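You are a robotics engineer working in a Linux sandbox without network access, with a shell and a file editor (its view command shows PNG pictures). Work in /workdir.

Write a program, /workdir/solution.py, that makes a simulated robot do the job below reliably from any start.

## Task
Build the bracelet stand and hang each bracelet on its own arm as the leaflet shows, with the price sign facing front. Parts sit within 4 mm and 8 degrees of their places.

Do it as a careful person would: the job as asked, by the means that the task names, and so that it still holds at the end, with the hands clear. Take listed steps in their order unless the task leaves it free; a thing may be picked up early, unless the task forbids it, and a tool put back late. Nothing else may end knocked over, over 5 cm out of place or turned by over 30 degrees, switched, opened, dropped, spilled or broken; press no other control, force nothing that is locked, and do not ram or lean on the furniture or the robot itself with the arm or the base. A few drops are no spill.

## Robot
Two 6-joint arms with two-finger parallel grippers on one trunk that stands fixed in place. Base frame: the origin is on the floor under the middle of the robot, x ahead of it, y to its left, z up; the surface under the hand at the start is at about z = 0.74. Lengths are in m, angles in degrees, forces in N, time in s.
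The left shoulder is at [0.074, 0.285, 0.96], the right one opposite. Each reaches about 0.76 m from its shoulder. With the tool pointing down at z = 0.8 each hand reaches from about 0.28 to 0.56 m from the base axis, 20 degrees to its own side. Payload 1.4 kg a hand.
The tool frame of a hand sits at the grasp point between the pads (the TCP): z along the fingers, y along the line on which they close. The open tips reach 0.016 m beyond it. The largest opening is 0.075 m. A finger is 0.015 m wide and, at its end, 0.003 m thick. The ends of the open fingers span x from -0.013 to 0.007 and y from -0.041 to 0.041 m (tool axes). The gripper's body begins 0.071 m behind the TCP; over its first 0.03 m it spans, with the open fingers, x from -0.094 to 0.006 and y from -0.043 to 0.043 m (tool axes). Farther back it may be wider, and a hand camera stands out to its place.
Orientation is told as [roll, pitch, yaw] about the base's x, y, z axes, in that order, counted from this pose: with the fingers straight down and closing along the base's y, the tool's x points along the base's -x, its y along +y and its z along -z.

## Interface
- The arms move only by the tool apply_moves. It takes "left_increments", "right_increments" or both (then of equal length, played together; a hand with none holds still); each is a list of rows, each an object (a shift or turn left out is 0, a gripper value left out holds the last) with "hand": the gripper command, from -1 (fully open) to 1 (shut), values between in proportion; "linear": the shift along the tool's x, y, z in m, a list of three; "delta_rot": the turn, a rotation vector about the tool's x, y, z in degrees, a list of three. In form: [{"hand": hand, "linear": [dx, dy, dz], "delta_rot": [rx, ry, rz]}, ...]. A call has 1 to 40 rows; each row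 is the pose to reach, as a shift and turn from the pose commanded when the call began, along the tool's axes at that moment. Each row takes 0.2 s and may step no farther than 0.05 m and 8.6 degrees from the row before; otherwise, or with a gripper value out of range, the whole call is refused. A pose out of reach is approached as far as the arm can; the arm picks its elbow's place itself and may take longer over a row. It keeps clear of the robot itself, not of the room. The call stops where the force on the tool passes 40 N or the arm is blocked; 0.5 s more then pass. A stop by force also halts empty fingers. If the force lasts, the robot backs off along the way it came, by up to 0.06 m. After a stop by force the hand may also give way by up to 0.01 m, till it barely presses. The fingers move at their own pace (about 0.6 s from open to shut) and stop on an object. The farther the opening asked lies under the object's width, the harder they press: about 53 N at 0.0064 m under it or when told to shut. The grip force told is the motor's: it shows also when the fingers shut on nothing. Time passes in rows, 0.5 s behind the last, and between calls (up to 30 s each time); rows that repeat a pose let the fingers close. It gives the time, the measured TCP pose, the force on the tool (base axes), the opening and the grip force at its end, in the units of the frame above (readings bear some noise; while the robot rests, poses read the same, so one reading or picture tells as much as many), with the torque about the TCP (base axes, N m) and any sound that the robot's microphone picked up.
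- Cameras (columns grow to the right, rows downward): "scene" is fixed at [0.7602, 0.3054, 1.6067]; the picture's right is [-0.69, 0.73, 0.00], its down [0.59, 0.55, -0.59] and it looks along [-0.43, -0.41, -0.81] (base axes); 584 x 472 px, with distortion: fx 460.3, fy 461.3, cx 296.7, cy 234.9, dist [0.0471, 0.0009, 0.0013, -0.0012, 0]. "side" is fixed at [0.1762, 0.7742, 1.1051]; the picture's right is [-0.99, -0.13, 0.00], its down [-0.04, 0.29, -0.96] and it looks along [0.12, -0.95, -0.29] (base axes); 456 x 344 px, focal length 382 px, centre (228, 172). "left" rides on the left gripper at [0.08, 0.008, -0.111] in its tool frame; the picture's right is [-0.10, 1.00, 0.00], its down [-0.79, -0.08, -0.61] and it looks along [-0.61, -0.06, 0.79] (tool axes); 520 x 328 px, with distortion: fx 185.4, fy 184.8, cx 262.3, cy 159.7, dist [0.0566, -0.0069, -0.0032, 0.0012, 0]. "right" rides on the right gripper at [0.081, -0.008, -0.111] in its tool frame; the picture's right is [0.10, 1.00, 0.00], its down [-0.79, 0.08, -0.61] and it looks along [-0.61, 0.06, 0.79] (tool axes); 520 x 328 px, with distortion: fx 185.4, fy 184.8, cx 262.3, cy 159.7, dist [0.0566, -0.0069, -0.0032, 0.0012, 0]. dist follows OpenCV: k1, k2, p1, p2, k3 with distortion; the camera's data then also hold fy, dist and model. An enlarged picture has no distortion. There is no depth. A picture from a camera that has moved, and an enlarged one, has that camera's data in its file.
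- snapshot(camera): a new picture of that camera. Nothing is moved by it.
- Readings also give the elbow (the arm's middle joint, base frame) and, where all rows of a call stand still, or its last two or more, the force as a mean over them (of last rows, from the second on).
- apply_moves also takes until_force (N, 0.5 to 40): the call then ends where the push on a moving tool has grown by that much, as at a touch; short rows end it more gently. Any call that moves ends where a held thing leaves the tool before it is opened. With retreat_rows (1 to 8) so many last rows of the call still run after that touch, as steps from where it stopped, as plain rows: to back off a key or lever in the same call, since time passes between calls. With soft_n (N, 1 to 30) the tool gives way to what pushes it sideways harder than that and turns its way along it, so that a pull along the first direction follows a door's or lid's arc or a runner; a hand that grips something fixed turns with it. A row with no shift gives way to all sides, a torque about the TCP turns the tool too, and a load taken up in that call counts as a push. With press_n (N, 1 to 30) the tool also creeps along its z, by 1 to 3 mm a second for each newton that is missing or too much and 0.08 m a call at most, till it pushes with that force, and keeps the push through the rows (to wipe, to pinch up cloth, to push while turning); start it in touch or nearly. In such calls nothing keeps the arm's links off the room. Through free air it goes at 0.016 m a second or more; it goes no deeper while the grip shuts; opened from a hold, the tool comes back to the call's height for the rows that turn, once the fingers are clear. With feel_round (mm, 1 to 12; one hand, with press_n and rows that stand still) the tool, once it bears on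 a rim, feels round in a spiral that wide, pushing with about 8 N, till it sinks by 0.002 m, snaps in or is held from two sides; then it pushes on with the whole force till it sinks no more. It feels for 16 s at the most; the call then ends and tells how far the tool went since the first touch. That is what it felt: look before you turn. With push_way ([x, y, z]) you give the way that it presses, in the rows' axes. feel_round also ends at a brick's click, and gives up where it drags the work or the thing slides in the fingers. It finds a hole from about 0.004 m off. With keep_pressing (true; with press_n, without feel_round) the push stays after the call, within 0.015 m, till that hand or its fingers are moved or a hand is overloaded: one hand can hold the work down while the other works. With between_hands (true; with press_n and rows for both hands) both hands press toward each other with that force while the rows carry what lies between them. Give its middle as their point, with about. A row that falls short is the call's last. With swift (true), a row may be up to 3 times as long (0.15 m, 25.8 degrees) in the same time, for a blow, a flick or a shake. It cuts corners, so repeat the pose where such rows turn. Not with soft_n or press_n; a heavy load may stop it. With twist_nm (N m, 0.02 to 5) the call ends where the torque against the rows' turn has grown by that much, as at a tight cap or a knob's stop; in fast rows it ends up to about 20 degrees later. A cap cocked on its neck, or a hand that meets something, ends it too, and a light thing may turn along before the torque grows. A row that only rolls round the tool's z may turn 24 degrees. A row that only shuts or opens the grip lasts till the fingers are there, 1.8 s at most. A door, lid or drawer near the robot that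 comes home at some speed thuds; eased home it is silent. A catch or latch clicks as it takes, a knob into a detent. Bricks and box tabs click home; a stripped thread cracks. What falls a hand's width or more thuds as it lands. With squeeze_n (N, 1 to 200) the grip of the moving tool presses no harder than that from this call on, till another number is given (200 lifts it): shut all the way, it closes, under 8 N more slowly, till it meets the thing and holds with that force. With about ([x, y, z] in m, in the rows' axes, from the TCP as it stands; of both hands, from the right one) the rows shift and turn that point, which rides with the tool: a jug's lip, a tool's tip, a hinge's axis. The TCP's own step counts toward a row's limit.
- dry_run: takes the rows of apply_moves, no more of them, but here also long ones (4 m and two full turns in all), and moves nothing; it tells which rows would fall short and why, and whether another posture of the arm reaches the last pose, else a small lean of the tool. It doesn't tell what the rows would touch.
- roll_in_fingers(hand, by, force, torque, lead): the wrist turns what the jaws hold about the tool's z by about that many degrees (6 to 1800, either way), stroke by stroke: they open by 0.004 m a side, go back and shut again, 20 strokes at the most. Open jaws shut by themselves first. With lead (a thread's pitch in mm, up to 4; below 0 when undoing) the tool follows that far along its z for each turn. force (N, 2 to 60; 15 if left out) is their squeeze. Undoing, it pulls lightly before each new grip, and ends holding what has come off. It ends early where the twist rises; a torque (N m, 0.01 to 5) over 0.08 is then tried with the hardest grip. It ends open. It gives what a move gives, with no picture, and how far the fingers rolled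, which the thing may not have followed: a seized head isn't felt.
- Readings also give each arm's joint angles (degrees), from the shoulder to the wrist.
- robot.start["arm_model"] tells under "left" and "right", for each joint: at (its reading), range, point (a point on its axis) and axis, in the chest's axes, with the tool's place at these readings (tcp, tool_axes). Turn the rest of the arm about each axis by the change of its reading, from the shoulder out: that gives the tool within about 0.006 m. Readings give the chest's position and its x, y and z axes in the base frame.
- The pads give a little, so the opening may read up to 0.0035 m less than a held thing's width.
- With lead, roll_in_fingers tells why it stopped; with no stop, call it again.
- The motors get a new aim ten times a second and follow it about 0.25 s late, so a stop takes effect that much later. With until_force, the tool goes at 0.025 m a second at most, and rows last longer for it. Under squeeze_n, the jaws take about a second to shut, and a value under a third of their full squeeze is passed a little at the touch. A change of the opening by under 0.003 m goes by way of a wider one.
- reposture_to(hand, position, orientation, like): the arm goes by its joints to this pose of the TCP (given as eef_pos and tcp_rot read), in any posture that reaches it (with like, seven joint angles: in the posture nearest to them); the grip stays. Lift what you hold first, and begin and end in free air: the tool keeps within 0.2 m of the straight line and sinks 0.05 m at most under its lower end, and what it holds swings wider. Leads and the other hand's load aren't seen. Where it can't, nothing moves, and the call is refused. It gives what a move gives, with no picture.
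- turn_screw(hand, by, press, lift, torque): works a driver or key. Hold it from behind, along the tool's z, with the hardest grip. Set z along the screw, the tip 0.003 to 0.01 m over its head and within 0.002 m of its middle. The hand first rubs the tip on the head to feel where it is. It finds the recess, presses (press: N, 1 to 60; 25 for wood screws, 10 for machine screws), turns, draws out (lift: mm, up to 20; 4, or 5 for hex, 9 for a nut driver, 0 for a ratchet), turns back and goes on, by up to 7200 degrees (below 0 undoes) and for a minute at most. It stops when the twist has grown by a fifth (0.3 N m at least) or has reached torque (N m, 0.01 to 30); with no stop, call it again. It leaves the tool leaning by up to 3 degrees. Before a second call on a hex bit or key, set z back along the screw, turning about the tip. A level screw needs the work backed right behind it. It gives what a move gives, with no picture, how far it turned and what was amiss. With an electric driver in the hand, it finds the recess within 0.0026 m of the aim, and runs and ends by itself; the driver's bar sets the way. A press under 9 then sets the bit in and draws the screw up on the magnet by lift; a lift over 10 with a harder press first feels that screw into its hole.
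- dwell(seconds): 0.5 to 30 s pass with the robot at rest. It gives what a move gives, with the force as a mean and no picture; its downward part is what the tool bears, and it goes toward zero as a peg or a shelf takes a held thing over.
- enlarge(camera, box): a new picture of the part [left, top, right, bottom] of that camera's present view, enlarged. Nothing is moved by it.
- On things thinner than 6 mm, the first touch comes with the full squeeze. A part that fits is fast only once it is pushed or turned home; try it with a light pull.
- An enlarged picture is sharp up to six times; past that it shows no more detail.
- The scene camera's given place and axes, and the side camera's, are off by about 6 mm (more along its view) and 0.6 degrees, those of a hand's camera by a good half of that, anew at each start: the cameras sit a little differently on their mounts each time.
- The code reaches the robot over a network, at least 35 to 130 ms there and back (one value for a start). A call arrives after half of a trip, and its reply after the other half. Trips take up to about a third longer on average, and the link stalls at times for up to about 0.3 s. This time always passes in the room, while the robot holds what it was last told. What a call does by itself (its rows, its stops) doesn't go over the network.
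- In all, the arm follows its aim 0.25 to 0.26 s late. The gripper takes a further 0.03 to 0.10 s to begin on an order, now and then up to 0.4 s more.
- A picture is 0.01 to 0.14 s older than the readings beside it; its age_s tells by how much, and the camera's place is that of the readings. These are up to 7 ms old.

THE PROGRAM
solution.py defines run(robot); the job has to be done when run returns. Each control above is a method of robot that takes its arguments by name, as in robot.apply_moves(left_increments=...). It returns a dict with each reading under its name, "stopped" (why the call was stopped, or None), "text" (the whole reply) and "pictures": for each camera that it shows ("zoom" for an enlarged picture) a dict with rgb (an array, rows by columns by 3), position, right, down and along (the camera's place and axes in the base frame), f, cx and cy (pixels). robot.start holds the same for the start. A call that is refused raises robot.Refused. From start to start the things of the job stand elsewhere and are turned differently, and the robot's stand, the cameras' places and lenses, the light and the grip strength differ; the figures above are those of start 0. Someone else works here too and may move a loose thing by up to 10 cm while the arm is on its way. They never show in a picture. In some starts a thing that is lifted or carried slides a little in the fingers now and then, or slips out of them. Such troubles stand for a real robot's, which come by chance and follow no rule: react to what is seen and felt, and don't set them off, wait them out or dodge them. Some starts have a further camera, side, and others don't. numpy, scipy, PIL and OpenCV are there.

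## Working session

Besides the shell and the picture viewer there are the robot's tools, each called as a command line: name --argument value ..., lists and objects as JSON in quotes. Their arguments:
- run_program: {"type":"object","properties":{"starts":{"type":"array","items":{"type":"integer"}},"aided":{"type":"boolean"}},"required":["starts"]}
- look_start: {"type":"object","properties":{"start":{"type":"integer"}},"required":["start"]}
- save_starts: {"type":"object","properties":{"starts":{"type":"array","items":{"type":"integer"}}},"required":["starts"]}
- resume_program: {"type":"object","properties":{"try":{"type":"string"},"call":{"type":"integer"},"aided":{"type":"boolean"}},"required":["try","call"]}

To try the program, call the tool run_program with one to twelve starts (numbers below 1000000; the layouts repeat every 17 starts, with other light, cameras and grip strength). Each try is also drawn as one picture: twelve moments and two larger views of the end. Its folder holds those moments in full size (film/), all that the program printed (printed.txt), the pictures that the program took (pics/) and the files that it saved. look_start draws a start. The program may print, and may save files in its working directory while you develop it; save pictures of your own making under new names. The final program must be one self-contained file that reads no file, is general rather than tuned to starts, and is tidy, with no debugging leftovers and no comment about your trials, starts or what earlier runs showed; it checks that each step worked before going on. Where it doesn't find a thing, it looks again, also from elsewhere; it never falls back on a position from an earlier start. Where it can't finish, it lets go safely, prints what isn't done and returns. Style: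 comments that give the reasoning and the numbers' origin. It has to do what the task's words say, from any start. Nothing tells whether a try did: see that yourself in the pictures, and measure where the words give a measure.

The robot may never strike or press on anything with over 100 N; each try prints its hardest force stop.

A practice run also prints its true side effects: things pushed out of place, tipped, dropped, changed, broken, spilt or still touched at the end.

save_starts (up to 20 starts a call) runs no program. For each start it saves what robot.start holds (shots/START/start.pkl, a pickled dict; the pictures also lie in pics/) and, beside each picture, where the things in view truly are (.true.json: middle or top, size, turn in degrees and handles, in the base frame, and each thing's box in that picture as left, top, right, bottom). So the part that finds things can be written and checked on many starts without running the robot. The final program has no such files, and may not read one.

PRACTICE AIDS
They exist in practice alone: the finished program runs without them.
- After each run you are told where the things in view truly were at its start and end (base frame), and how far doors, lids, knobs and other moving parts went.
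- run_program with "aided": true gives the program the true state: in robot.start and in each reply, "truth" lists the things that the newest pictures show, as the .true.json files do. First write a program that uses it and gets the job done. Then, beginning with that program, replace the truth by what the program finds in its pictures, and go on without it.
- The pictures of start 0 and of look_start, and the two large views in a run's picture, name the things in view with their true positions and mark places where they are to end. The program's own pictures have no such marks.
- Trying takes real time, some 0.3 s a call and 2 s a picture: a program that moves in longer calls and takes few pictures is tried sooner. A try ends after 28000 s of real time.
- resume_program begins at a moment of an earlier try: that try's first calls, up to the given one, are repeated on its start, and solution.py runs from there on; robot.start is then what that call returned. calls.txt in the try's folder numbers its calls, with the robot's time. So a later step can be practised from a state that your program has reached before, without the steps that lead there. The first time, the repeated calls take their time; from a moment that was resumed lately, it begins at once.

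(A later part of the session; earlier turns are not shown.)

```bash
cd /workdir; cat src/e_moving.py; cat dev/harness.py dev/exp3.py dev/exp13.py dev/mk.sh dev/build.py dev/pk.py
```

```text
# --------------------------------------------------------------------------------------------- moving

class Balls:
    """Part of an arm as an obstacle for the other."""

    def __init__(self, centres, radii):
        self.centres, self.radii, self.middle = centres, radii, centres.mean(0)
        self.radius = (norm(centres - self.middle, axis=1) + radii).max()

    def distance(self, points):
        return (cdist(points, self.centres) - self.radii).min(1)

    def hides(self, points, eye, grow):
        return behind_balls(points, eye, self.centres, self.radii + grow)


class Friction:
    """The band of leads (aim minus reading, degrees) in which an arm's joints stand still.

    Its middle and half width follow the gravity moment on each joint; the factors were fitted to some
    hundred small moves. A Kalman filter learns this arm's departures from them (12 numbers), the load's
    weight, and the twist by which the robot's commanded pose differs from the one on record here.
    """
    MASSES = {1: (0.9, [0, 0, 0.2]), 2: (0.8, [0.18, 0, 0.05]), 6: (1.0, [-0.044, 0, -0.11])}
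    SAG = np.array([0, 0.33, 0.41, 0.2, 0, 0])
    HALF, PER_MOMENT = np.array([0.57, 0.26, 0.55, 0.8, 0.76, 0.8]), np.array([0, 1.72, 1.12, 3, 3, 0])
    # N m for each degree of lead.
    STIFFNESS = np.array([1.4, 1.4, 1.4, 0.17, 0.17, 0.17])

    def __init__(self, arm):
        self.arm, self.trim, self.P = arm, np.zeros(19), np.diag([0.08] * 6 + [0.12] * 6 + [0.0] * 7) ** 2

    def load(self, weight):
        self.trim[12], self.P[12], self.P[:, 12] = weight, 0, 0
        self.P[12, 12] = (0.3 * weight) ** 2

    def lead(self, q, way):
        """The lead under which the joints move this way (0 for rest), and how it depends on the trim."""
        frames, J, held = links(self.arm.side, q), jacobian(self.arm.side, q), self.arm.held

        def moments(T, point):
            return J.T @ np.r_[UP, np.cross(apply(T, [point])[0], UP)]

        gravity = sum(mass * moments(frames[k], point) * (np.arange(6) <= k) for k, (mass, point) in self.MASSES.items())
        load = moments(frames[6] @ held.local, held.shape.middle) if held else np.zeros(6)
        H = np.c_[np.eye(6), np.diag(way), load / self.STIFFNESS, -57.3 * np.linalg.pinv(J, 0.002)]
        return self.SAG * gravity + way * (self.HALF + self.PER_MOMENT * abs(gravity)) + H @ self.trim, H

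    def learn(self, q, way, lead, travel):
        """Takes in the leads that a free move ended with."""
        self.P[:12, :12] += np.eye(12) * (0.015 ** 2 + min(0.002 * norm(travel), 0.06) ** 2)
        expected, H = self.lead(q, way)
        # Each command is carried out with some 0.5 mm and 0.13 degrees of noise.
        spill = np.linalg.pinv(adjoint(inv(forward(self.arm.side, q))) @ jacobian(self.arm.side, q), 0.005) * 57.3
        used = way != 0
        H, miss = H[used], (lead - expected)[used]
        S = H @ self.P @ H.T + (spill @ spread(0.0005, 0.13) @ spill.T + 0.07 ** 2 * np.eye(6))[used][:, used]
        if used.any() and miss @ np.linalg.solve(S, miss) < 30:
            gain = np.linalg.solve(S, H @ self.P).T
            self.trim, self.P = self.trim + gain @ miss, self.P - gain @ H @ self.P
            self.arm.command, self.trim[13:] = from_twist(self.trim[13:]) @ self.arm.command, 0


class Hand(Arm):
    """An arm under command. All poses and joint angles given to it are true ones, not readings."""
    # How far the hand moves for each degree of a joint, roughly.
    LEVER = np.radians([0.5, 0.5, 0.45, 0.27, 0.2, 0.12])

    def __init__(self, world, name, reading):
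        super().__init__(world, name, reading)
        self.command, self.friction, self.width = self.read_pose(reading), Friction(self), 0

    @property
    def other(self):
        return next(arm for arm in self.world.arms if arm is not self)

    def load(self, part):
        self.held = part
        self.friction.load(part.shape.weight if part else 0)

    def grips(self):
        """Empty fingers shut to nothing; the thinnest part, the sign, keeps them over 1 mm apart."""
        return self.opening > 0.0007

    def play(self, poses, grip=None, rehearse=False):
        """Commands these poses, a row each, with more rows where a step is over the robot's limits."""
        steps = [self.command]
        for pose in poses:
            last, twist = steps[-1], to_twist(inv(steps[-1]) @ pose)
            n = int(max(norm(twist[:3]) / 0.048, np.degrees(norm(twist[3:])) / 8.3)) + 1
            steps += [last @ from_twist(twist * i / n) for i in range(1, n + 1)]
        for first in range(1, len(steps), 40):
            twists = [to_twist(inv(self.command) @ pose) for pose in steps[first:first + 40]]
            rows = [{"linear": t[:3].tolist(), "delta_rot": np.degrees(t[3:]).tolist()} for t in twists]
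            if grip is not None:
                rows[0]["hand"] = float(np.clip(1 - 2 * grip / FULL_OPEN, -1, 1))
            arguments = {self.name + "_increments": rows}
            if rehearse and "short by" in self.world.call("dry_run", **arguments)["text"]:
                raise Trouble(f"the {self.name} arm would meet the robot's body")
            reply = self.world.call("apply_moves", **arguments)
            self.command = self.command @ from_twist(twists[-1])
            fault = reply["stopped"] or next((key for key in reply if "out of reach" in key), None)
            if fault:
                self.resume()
                raise Trouble(f"{self.name} arm: {fault}")

    def resume(self):
        """After a stop the command is known no more; it is near where the arm has come to rest."""
        self.command = forward(self.side, self.q + self.friction.lead(self.q, np.zeros(6))[0])
        J = jacobian(self.side, self.q) * np.radians(1)
        self.friction.P[13:, 13:] += J @ J.T

    def grip(self, opening):
        self.play([self.command] * 2, opening)

    def drive(self, path, push=None, grip=None):
        """Takes the joints through path, a row each, with their friction and backlash made up for.

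        A move into touch has push: for each row the wrench (base axes, about the origin) to be exerted.
        """
        path = np.vstack([self.angles, path])
        # Each row aims ahead the way that its joint will go next. A joint with nowhere to go is let be.
        ways = np.zeros(path.shape)
        for k in range(len(path)):
            ahead = np.vstack([path[k + 1:] - path[k], np.zeros(6)])
            moves = abs(ahead) > 0.04
            ways[k] = np.where(moves.any(0), np.sign(ahead[moves.argmax(0), range(6)]), ways[k - 1] * (k > 0))
        readings = path - self.bias - self.wander + np.where(ways, self.BACKLASH * ways, self.slack)
        aims = readings + [self.friction.lead(q, way)[0] for q, way in zip(readings, ways)]
        if push is not None:
            aims[1:] += [jacobian(self.side, q).T @ w / Friction.STIFFNESS for q, w in zip(path[1:], push)]
        start = self.q
        # The joints get time to take up the slack and to arrive; then the lead is taken off, lest they creep.
        rest = readings[-1] + self.friction.lead(readings[-1], np.zeros(6))[0]
        easing = np.linspace(aims[-1], rest, 2 if push is None else 2 + int(norm(push[-1][:3]) / 4))
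        # Near its own body the robot is asked first, since a move that it cuts short loses the command.
        near = arm_room(arm_balls(self.side, aims, self.opening), [(SHAPES["trunk"], EYE)], 0).min() < 0.02
        self.play(forward(self.side, np.vstack([aims[0], aims, aims[-1], easing])), grip, near or headroom(aims).min() < 0)
        moved = (ways[-1] != 0) & ((ways[-1] * (self.q - start) > 0.1) | (np.ptp(readings, axis=0) > 1))
        self.slack = np.where(moved, self.BACKLASH * ways[-1], self.slack)
        self.pose = forward(self.side, self.angles)
        if push is None:
            self.friction.learn(self.q, ways[-1], aims[-1] - self.q, self.q - start)

    def reach(self, poses):
        q = inverse(self.side, poses)
        if (headroom(q) < -2).any():
            raise Trouble(f"{self.name} arm: pose out of reach")
        return q

    def slide(self, *poses, step=0.004, press=None, point=UP, way=-UP):
        """Moves straight from pose to pose. In touch, a point of the load presses one way with so many N."""
        path = self.reach(np.vstack([line(a, b, step) for a, b in zip((self.pose,) + poses, poses)]))
        if press is None:
            return self.drive(path)
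        # The force builds up by 2 N a row.
        path = np.vstack([path] + [path[-1]] * int(press / 2))
        self.drive(path, np.outer(np.minimum(2 + 2 * np.arange(len(path)), press), np.r_[way, np.cross(point, way)]))

    def withdraw(self, pose):
        """Slides toward a pose for as far as the joints allow."""
        poses = line(self.pose, pose, 0.003)
        poses = poses[np.minimum.accumulate(headroom(inverse(self.side, poses))) > -1.9]
        if len(poses):
            self.slide(poses[-1])

    def dip(self, q, tip):
        """The joint steps that lower a point of the tool's frame by a metre with the shoulder alone."""
        frames = links(self.side, q)
        return np.array([0, np.degrees(1 / apply(inv(frames[0] @ at(0.02)) @ frames[6], [tip])[0, 0]), 0, 0, 0, 0])

    def poised(self, goal, tip, height, askew):
        """The posture from which the shoulder alone, lowering tip by height, puts it where a goal pose has it.

        Wrist joints that are right within askew degrees are left as they stand.
        """
        q = self.reach(goal)
        q[3:] = np.where(abs(q - self.angles) > askew, q, self.angles)[3:]
        for _ in range(2):
            J, point = jacobian(self.side, q)[:, :3], apply(forward(self.side, q), [tip])[0]
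            q[:3] += np.degrees(np.linalg.solve(J[:3] + np.cross(J[3:].T, point).T, apply(goal, [tip])[0] - point))
        return q - height * self.dip(q, tip)

    def line_up(self, posture, askew):
        """Nudges the joints to the angles that posture() gives; tells how many degrees the farthest went.

        A move of all joints ends 1 to 2 mm off, but a joint that is let be stays put. So each is nudged
        only while it reads wrong; 0.06 degrees of yaw or elbow are some 0.4 mm. A nudge has about that
        much noise itself, so the demand is eased as they go on.
        """
        start, extra = self.q, np.zeros(6)
        for count in range(12):
            step, before = posture() - self.angles, self.q
            off = abs(step) > np.array([0.06, 0.45, 0.06, askew, askew, askew]) * (1 + count / 10)
            if not off.any():
                break
            self.drive([self.angles + off * (step + np.sign(step) * extra)])
            extra = np.where(off & (abs(self.q - before) < 0.02), extra + 0.04, 0)
            print("    nudge", (step * off * 100).round(), ((self.q - before) * 100).round())
        return abs(self.q - start).max()

    def lower(self, tip, by):
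        path = self.angles + np.linspace(0, by, 2 + int(abs(by) / 0.002))[1:, None] * self.dip(self.angles, tip)
        self.drive(path, 0 * path)

    def obstacles(self, *without):
        """Everything that this arm must not touch. The other arm's links are given 15 mm more."""
        centres = self.other.balls()
        groups = (slice(0, 5), slice(5, PALM.start), PALM, FINGERS)
        return ([(SHAPES["trunk"], EYE)]
                + [b.obstacle for b in self.world.bodies if b not in without and b is not self.held]
                + [(Balls(centres[g], RADII[g] + more), EYE) for g, more in zip(groups, (0.015, 0.015, 0.006, 0))])

    def room(self, q, obstacles, opening=None, loaded=True):
        """The least gap that the arm and its load keep in each of these postures."""
        points, radii = arm_balls(self.side, q, self.opening if opening is None else opening), RADII
        room = arm_room(points, obstacles)
        if loaded and self.held:
            balls = self.held.shape.balls
            load = apply(forward(self.side, q) @ self.held.local, balls[:, :3])
            own = norm(load[:, :, None] - points[:, None, :PALM.start - 4], axis=3) - radii[:PALM.start - 4]
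            room = np.minimum(np.minimum(room, clearance(load, balls[:, 3], obstacles)), own.min((1, 2)) - 0.015)
        return room

    def between(self, a, b, step=0.008):
        return np.linspace(a, b, int(norm((b - a) * self.LEVER) / step) + 2)

    def route(self, goal, obstacles, opening, margin):
        """Corners of a way to the goal that keeps a margin, or near its ends what these allow; else None."""
        ends = np.array([self.angles, goal])
        hands, spare = forward(self.side, ends), self.room(ends, obstacles, opening) - 0.001

        def free(a, b):
            q = self.between(a, b)
            distance, angle = gap(forward(self.side, q)[:, None], hands)
            need = np.minimum(spare + 12 * margin * (distance + angle / 600), margin).min(1)
            return all((self.room(q[k], obstacles, opening) >= need[k]).all() for k in (slice(0, None, 5), slice(None)))

        def onward(branch):
            pose = forward(self.side, branch[-1])
            size = choice([0.03, 0.08, 0.16])
            shift = size * (RANDOM.normal(0, 0.45, 3) + [0, 0, uniform()] - uniform() * pose[:3, 2])
            q = inverse(self.side, at(*shift) @ pose)
            return q + uniform() ** 2 * 3 * size * (ends.mean(0) - q + RANDOM.normal(0, 25, 6))

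        if free(*ends):
            return list(ends)
        # Two trees grow from the ends, mostly upward and backward, till a straight way joins them.
        trees = [[[ends[0]]], [[ends[1]]]]
        for i in range(500):
            mine, theirs = trees[i % 2], trees[1 - i % 2]
            branch = mine[RANDOM.integers(len(mine))]
            q = onward(branch)
            if headroom(q) > 0 and free(branch[-1], q):
                mine.append(branch + [q])
                nearest = min(theirs, key=lambda b: norm((b[-1] - q) * self.LEVER) * uniform(1, 2))
                if free(q, nearest[-1]):
                    corners = (mine[-1] + nearest[::-1])[::1 - 2 * (i % 2)]
                    way = [0]
                    while way[-1] < len(corners) - 1:
                        way.append(next(k for k in range(len(corners) - 1, way[-1], -1)
                                        if k == way[-1] + 1 or free(corners[way[-1]], corners[k])))
                    return [corners[k] for k in way]
        return None

    def travel(self, pose, grip=None, without=(), short=0.0):
        """Goes to a pose, or to so far short of it, round all obstacles: the nearer they are, the more slowly."""
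        goal, obstacles = self.reach(pose), self.obstacles(*without)
        opening = self.opening if grip is None else grip
        corners = self.route(goal, obstacles, opening, 0.022) or self.route(goal, obstacles, opening, 0.008)
        if corners is None:
            raise Trouble(f"{self.name} arm: no free way")
        q = np.vstack([self.between(a, b, 0.003)[1:] for a, b in zip(corners, corners[1:])])
        q = q[:1 + np.flatnonzero(np.r_[True, gap(forward(self.side, q[1:]), pose)[0] >= short])[-1]]
        steps = norm(np.diff(np.vstack([corners[0], q]), axis=0) * self.LEVER, axis=1)
        gone = np.cumsum(steps)
        pace = np.clip(1.5 * self.room(q, obstacles, opening) - 0.005, 0.005, 0.025 if self.held else 0.04)
        pace = np.minimum(pace, 0.004 + 0.5 * np.minimum(gone, gone[-1] - gone))
        pace = (pace + 0.4 * abs(gone[:, None] - gone)).min(1)
        rows = np.cumsum(steps / pace)
        marks = np.linspace(0, rows[-1], int(rows[-1]) + 2)[1:]
        self.drive(np.array([np.interp(marks, rows, column) for column in q.T]).T, grip=grip)

    def park(self):
        pose = tool(0.2, 0.5 * self.side, 1.05, 50 * self.side, 15)
        if gap(self.pose, pose)[0] > 0.04:
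            self.travel(pose)


# ======================================================================= development only
import os, pickle, time, json, io, zlib
np.set_printoptions(precision=1, suppress=True, linewidth=200)
DEV = dict(calls=0, pics=0, log=[], t=0, draw=True)
MM = np.array([1e3] * 3 + [57.3] * 3)
def sig(world, a, b): return np.sqrt(abs(np.diag(world.doubt(a, b)))) * MM
def overlay(view, bodies, z=1):
    W = view.world; im = cv2.resize(view.rgb, None, fx=z, fy=z, interpolation=cv2.INTER_CUBIC); C = inv(view.pose)
    for b, col in zip(bodies, [(0, 255, 255), (255, 255, 0)] * 20):
        P, u, n = view.trace(b.shape, C @ b.pose, [(o.shape, C @ o.pose, -2e-4) for o in W.bodies if o is not b], b.kind != 'fingertip')
        for x, y in (u + .5) * z - .5: cv2.circle(im, (int(round(x * 16)), int(round(y * 16))), 10, col, -1, cv2.LINE_AA, 4)
    return im
_fit = fit
def fit(view, bodies, extras=(), shifted=True):
    before = [inv(view.pose) @ b.pose for b in bodies]
    state = io.BytesIO(); Saver(state).dump((view, bodies, extras, shifted))
    v = _fit(view, bodies, extras, shifted); DEV['pics'] += 1
    os.makedirs('dbg', exist_ok=True)
    if False in v.values(): open(f"dbg/{DEV['pics']:03d}.pk", 'wb').write(zlib.compress(state.getvalue(), 1))
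    print(f"  p{DEV['pics']} c{DEV['calls']} {view.name} f{view.f:.0f}", '; '.join(f"{b.kind} {v[b]} %.2f/%.2f/%d" % view.matched.get(b, (0, 0, 0)) + " moved %.1f/%.1f" % tuple(np.array(gap(T, inv(view.pose) @ b.pose)) * [1e3, 1]) for b, T in zip(bodies, before)), '+%d/%d' % (sum(b in view.matched for b in extras), len(extras)) if extras else '')
    os.makedirs('dbg', exist_ok=True); im = overlay(view, [*bodies, *extras]); cv2.putText(im, f"p{DEV['pics']} {view.name}", (4, 14), 0, .5, (255, 255, 255), 1)
    cv2.imwrite(f"dbg/{DEV['pics']:03d}.jpg", im[..., ::-1], [1, 90])
    return v
_call = World.call
def call(self, control, **a):
    r = _call(self, control, **a); DEV['calls'] += 1; DEV['reply'] = r; DEV['t'] = r.get('t', DEV['t'])
    extra = [l for l in r['text'].split('\n') if not l.startswith(('t:', 'left_', 'right_', 'chest', 'left joints', 'right joints'))]
    if extra and control != 'enlarge': print('  >>', DEV['calls'], control, extra)
    return r
World.call = call
def traced(name):
    f = globals()[name]
    def g(*a, **k):
        print(f"{name} c{DEV['calls']} t{DEV['t']:.0f} cpu{time.process_time():.0f}", *[x.kind if isinstance(x, Body) else x.name if isinstance(x, Hand) else '%s cost %.1f at %s' % (x.hand.name, x.cost, inv(x.grasp)[:3, 3] * 1e3) for x in a if isinstance(x, (Body, Hand, Hold))])
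        return f(*a, **k)
    globals()[name] = g
for n in 'pick take_over plug hang go_and_see set_down drag find_socket'.split(): traced(n)
_slide = Hand.slide
def slide(self, *poses, **k):
    _slide(self, *poses, **k)
    P = self.held.local if self.held else EYE
    print(f"  slide c{DEV['calls']} miss", ((self.pose @ P)[:3, 3] - (poses[-1] @ P)[:3, 3]) * 1e3, '%.1f deg' % gap(self.pose, poses[-1])[1], 'Fz %.0f' % self.wrench[2], 'w %.1f' % (self.opening * 1e3), 'kg %.2f' % self.friction.trim[12] if self.held else '')
Hand.slide = slide
class Saver(pickle.Pickler):
    def persistent_id(self, o):
        if isinstance(o, Shape): return next(k for k, s in SHAPES.items() if s is o)
        if o is DEV.get('robot') and o is not None: return 'ROBOT'
        if isinstance(o, type) and o.__module__ == Hand.__module__: return 'class:' + o.__name__
class Loader(pickle.Unpickler):
    def persistent_load(self, k): return DEV['robot'] if k == 'ROBOT' else globals()[k[6:]] if k.startswith('class:') else SHAPES[k]
def checkpoint(job, *more):
    with open(f"ck{DEV['calls']}.pkl", 'wb') as f: Saver(f).dump((job, more, DEV['calls'], DEV['pics']))
    print('checkpoint', DEV['calls'], 't', DEV['t'])
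def restore(path):
    job, more, DEV['calls'], DEV['pics'] = Loader(open(path, 'rb')).load()
    return (job, *more)
import sys
class Tee:
    """keeps the long log in a file, so that the tool's reply stays short"""
    def __init__(self): self.f = open('log.txt', 'w', buffering=1)
    def write(self, s): self.f.write(s)
    def flush(self): pass
def say(*a): print(*a); print(*a, file=sys.__stdout__)
_call3 = World.call
def call3(self, control, **a):
    r = _call3(self, control, **a); T = r.get('truth')
    if T:
        T = T['things'] if isinstance(T, dict) else T; last = DEV.setdefault('last', {}); held = [h.held.kind.split()[0] for h in self.arms if h.held]
        for t in T:
            n = t['name']
            if ' bar' in n or 'holder' in n: continue
            now = np.r_[np.array(t['centre']) * 1e3, t['yaw']]; d = now - last.get(n, now); d[3] = (d[3] + 90) % 180 - 90
            if any(k in n for k in held): last.pop(n, None); continue
            if n not in last or norm(d[:3]) > 2.5 or abs(d[3]) > 2.5 and 'cone' not in n:
                if n in last: print('  TRUTH', DEV['calls'], n, d)
                last[n] = now
    return r
World.call = call3
_deliver=Job.deliver
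def deliver(self,part,goal):
    checkpoint(self); c=DEV['calls']; _deliver(self,part,goal)
    print('DONE',part.kind,DEV['calls']-c,to_twist(inv(goal.seat)@part.local)*MM); DEV['sum'].append(f"{part.kind.split()[0]}:{DEV['calls']-c}")
Job.deliver=deliver
_recover=Job.recover
def recover(self,trouble,failures):
    DEV['sum'].append(f"[c{DEV['calls']} p{DEV['pics']} {trouble}]"); print('RECOVER',DEV['calls'],trouble); checkpoint(self,str(trouble),getattr(trouble,'body',None),failures); _recover(self,trouble,failures)
Job.recover=recover
_call2=World.call
def call2(self,control,**a):
    if DEV['calls']>DEV.get('cap',1200) or time.time()-DEV['t0']>3600: raise RuntimeError('cap')
    return _call2(self,control,**a)
World.call=call2
def verdict(robot):
    r=robot.snapshot(camera='scene')
    if 'truth' not in r: return ''
    T=r['truth']; T=T['things'] if isinstance(T,dict) else T; json.dump(T,open('truth.json','w'))
    b=next(t for t in T if t['name']=='stand base'); B=at(*b['centre'][:2],TABLE)@rz(b['yaw']); out=[]; n=0
    Z={'short post':(.793,.836),'medium post':(.820,.891),'tall post':(.848,.946)}
    want=[(k,0,POSTS[k][1],Z[k][0],90) for k in POSTS]+[(' bar',0,POSTS[k][1],Z[k][1],180) for k in POSTS]+[('cone',*CONE_HOLE,.790,1),('sign',*SIGN_SLOT,.781,360)]
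    want+=[(c+' stone',x,POSTS[k][1],Z[k][1]-.012,180) for c,(k,x) in BRACELETS.items()]
    for k,x,y,z,per in want:
        c=[(apply(inv(B),[t['centre']])[0]-[x,y,z-TABLE],t) for t in T if k in t['name']]
        if not c: out.append(k+' unseen'); continue
        e,t=min(c,key=lambda c:norm(c[0])); a=(t['yaw']-b['yaw']+per/2)%per-per/2
        if 'stone' in k: out.append('%s %.0f/%.0f'%(k[:3],norm(e)*1e3,a)+'!'*int(norm(e)>.004 or abs(a)>8))
        elif norm(e)>.003 or abs(a)>5: out.append(f'BAD {k} {e*1e3} {a:.0f}')
    return 'truth: '+' '.join(out)
_run=run
def run(robot):
    DEV['robot']=robot; sys.stdout=Tee(); DEV['sum']=[]; DEV['t0']=time.time()
    try: _run(robot)
    except Exception as e:
        import traceback; say('cap' if str(e)=='cap' else traceback.format_exc()[-700:])
    try: say(verdict(robot))
    except Exception as e: say('no verdict',repr(e))
    say(' '.join(DEV['sum']),'| calls',DEV['calls'],'cpu %.0f'%time.process_time(),'real %.0f'%(time.time()-DEV['t0']))
_deliver=Job.deliver
def deliver(self,part,goal):
    checkpoint(self); c=DEV['calls']; _deliver(self,part,goal)
    print('DONE',part.kind,DEV['calls']-c,to_twist(inv(goal.seat)@part.local)*MM); DEV['sum'].append(f"{part.kind.split()[0]}:{DEV['calls']-c}")
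Job.deliver=deliver
_recover=Job.recover
def recover(self,trouble,failures):
    DEV['sum'].append(f"[c{DEV['calls']} p{DEV['pics']} {trouble}]"); print('RECOVER',DEV['calls'],trouble); checkpoint(self,str(trouble),getattr(trouble,'body',None),failures); _recover(self,trouble,failures)
Job.recover=recover
_call2=World.call
def call2(self,control,**a):
    if DEV['calls']>DEV.get('cap',1200) or time.time()-DEV['t0']>3600: raise RuntimeError('cap')
    return _call2(self,control,**a)
World.call=call2
def verdict(robot):
    r=robot.snapshot(camera='scene')
    if 'truth' not in r: return ''
    T=r['truth']; T=T['things'] if isinstance(T,dict) else T; json.dump(T,open('truth.json','w'))
    b=next(t for t in T if t['name']=='stand base'); B=at(*b['centre'][:2],TABLE)@rz(b['yaw']); out=[]; n=0
    Z={'short post':(.793,.836),'medium post':(.820,.891),'tall post':(.848,.946)}
    want=[(k,0,POSTS[k][1],Z[k][0],90) for k in POSTS]+[(' bar',0,POSTS[k][1],Z[k][1],180) for k in POSTS]+[('cone',*CONE_HOLE,.790,1),('sign',*SIGN_SLOT,.781,360)]
    want+=[(c+' stone',x,POSTS[k][1],Z[k][1]-.012,180) for c,(k,x) in BRACELETS.items()]
    for k,x,y,z,per in want:
        c=[(apply(inv(B),[t['centre']])[0]-[x,y,z-TABLE],t) for t in T if k in t['name']]
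        if not c: out.append(k+' unseen'); continue
        e,t=min(c,key=lambda c:norm(c[0])); a=(t['yaw']-b['yaw']+per/2)%per-per/2
        if 'stone' in k: out.append('%s %.0f/%.0f'%(k[:3],norm(e)*1e3,a)+'!'*int(norm(e)>.004 or abs(a)>8))
        elif norm(e)>.003 or abs(a)>5: out.append(f'BAD {k} {e*1e3} {a:.0f}')
    return 'truth: '+' '.join(out)
_run=run
def run(robot):
    DEV['robot']=robot; sys.stdout=Tee(); DEV['sum']=[]; DEV['t0']=time.time()
    try: _run(robot)
    except Exception as e:
        import traceback; say('cap' if str(e)=='cap' else traceback.format_exc()[-700:])
    try: say(verdict(robot))
    except Exception as e: say('no verdict',repr(e))
    say(' '.join(DEV['sum']),'| calls',DEV['calls'],'cpu %.0f'%time.process_time(),'real %.0f'%(time.time()-DEV['t0']))
START=int(os.getcwd().split('start')[-1]); RNG=np.random.default_rng(START)
KEEP=lambda k: 'post' in k or k in ('bar','cone')
_steps=Job.steps
def steps(self):
    skip=DEV.setdefault('skip',[])
    return [s for s in _steps(self) if KEEP(s[0].kind) and s[0] not in skip and s[1].parent not in skip]
Job.steps=steps
_travel=Hand.travel
def travel(self,pose,*a,**k):
    seen=DEV.setdefault('carried',[])
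    if self.held and k.get('short') and self.held not in seen:
        seen.append(self.held)
        if RNG.uniform()<(.8 if self.held.kind=='cone' else .45): DEV['inject']=self
    try: return _travel(self,pose,*a,**k)
    finally: DEV['inject']=None
Hand.travel=travel
_call4=World.call
def call4(self,control,**a):
    hand=DEV.get('inject')
    if hand and control=='apply_moves':
        DEV['inject']=None; (key,rows),=a.items(); k=int(RNG.uniform(.25,.9)*len(rows)); rows=rows[:k+3]
        rows[k]['hand']=float(1-2*(hand.opening+.012)/.075); _call4(self,control,**{key:rows}); print('DROP',hand.held.kind,'at',hand.held.pose[:3,3]*1e3)
        r=_call4(self,control,**{key:[{'hand':1.0}]*5}); return dict(r,stopped='DROP '+hand.held.kind)
    return _call4(self,control,**a)
World.call=call4
_recover2=Job.recover
def recover2(self,trouble,failures):
    _recover2(self,trouble,failures)
    if failures==5 and self.undone(): DEV['skip'].append(self.undone()[0][0]); DEV['sum'].append('SKIP')
Job.recover=recover2
_verdict=verdict
def verdict(robot): return ' '.join(x for x in _verdict(robot).split('BAD sign')[0].split())
DEV['cap']=1000
#!/bin/bash
# usage: mk.sh exp   -> solution.py = src + harness + exp
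cd /workdir; python dev/build.py; cat dev/sol.py dev/harness.py dev/$1.py > solution.py; python -m py_compile solution.py
import glob,sys
def build(out='/workdir/dev/sol.py',upto='z'):
    s=''.join(open(f).read() for f in sorted(glob.glob('/workdir/src/[a-z]_*.py')) if f.split('/')[-1][0]<=upto)
    open(out,'w').write(s)
if __name__=='__main__': build(*sys.argv[1:])
import sys,io,zlib,pickle,glob,types
src=open('/workdir/dev/sol.py').read()+open('/workdir/dev/harness.py').read()
exec(compile(src,'sol','exec'),globals())
DEV['robot']=None
def load(run,n): return Loader(io.BytesIO(zlib.decompress(open(glob.glob(f'/workdir/runs/{run}*/dbg/{n:03d}.pk')[0],'rb').read()))).load()
def ck(run,n): return restore(glob.glob(f'/workdir/runs/{run}*/ck{n}.pkl')[0])
```

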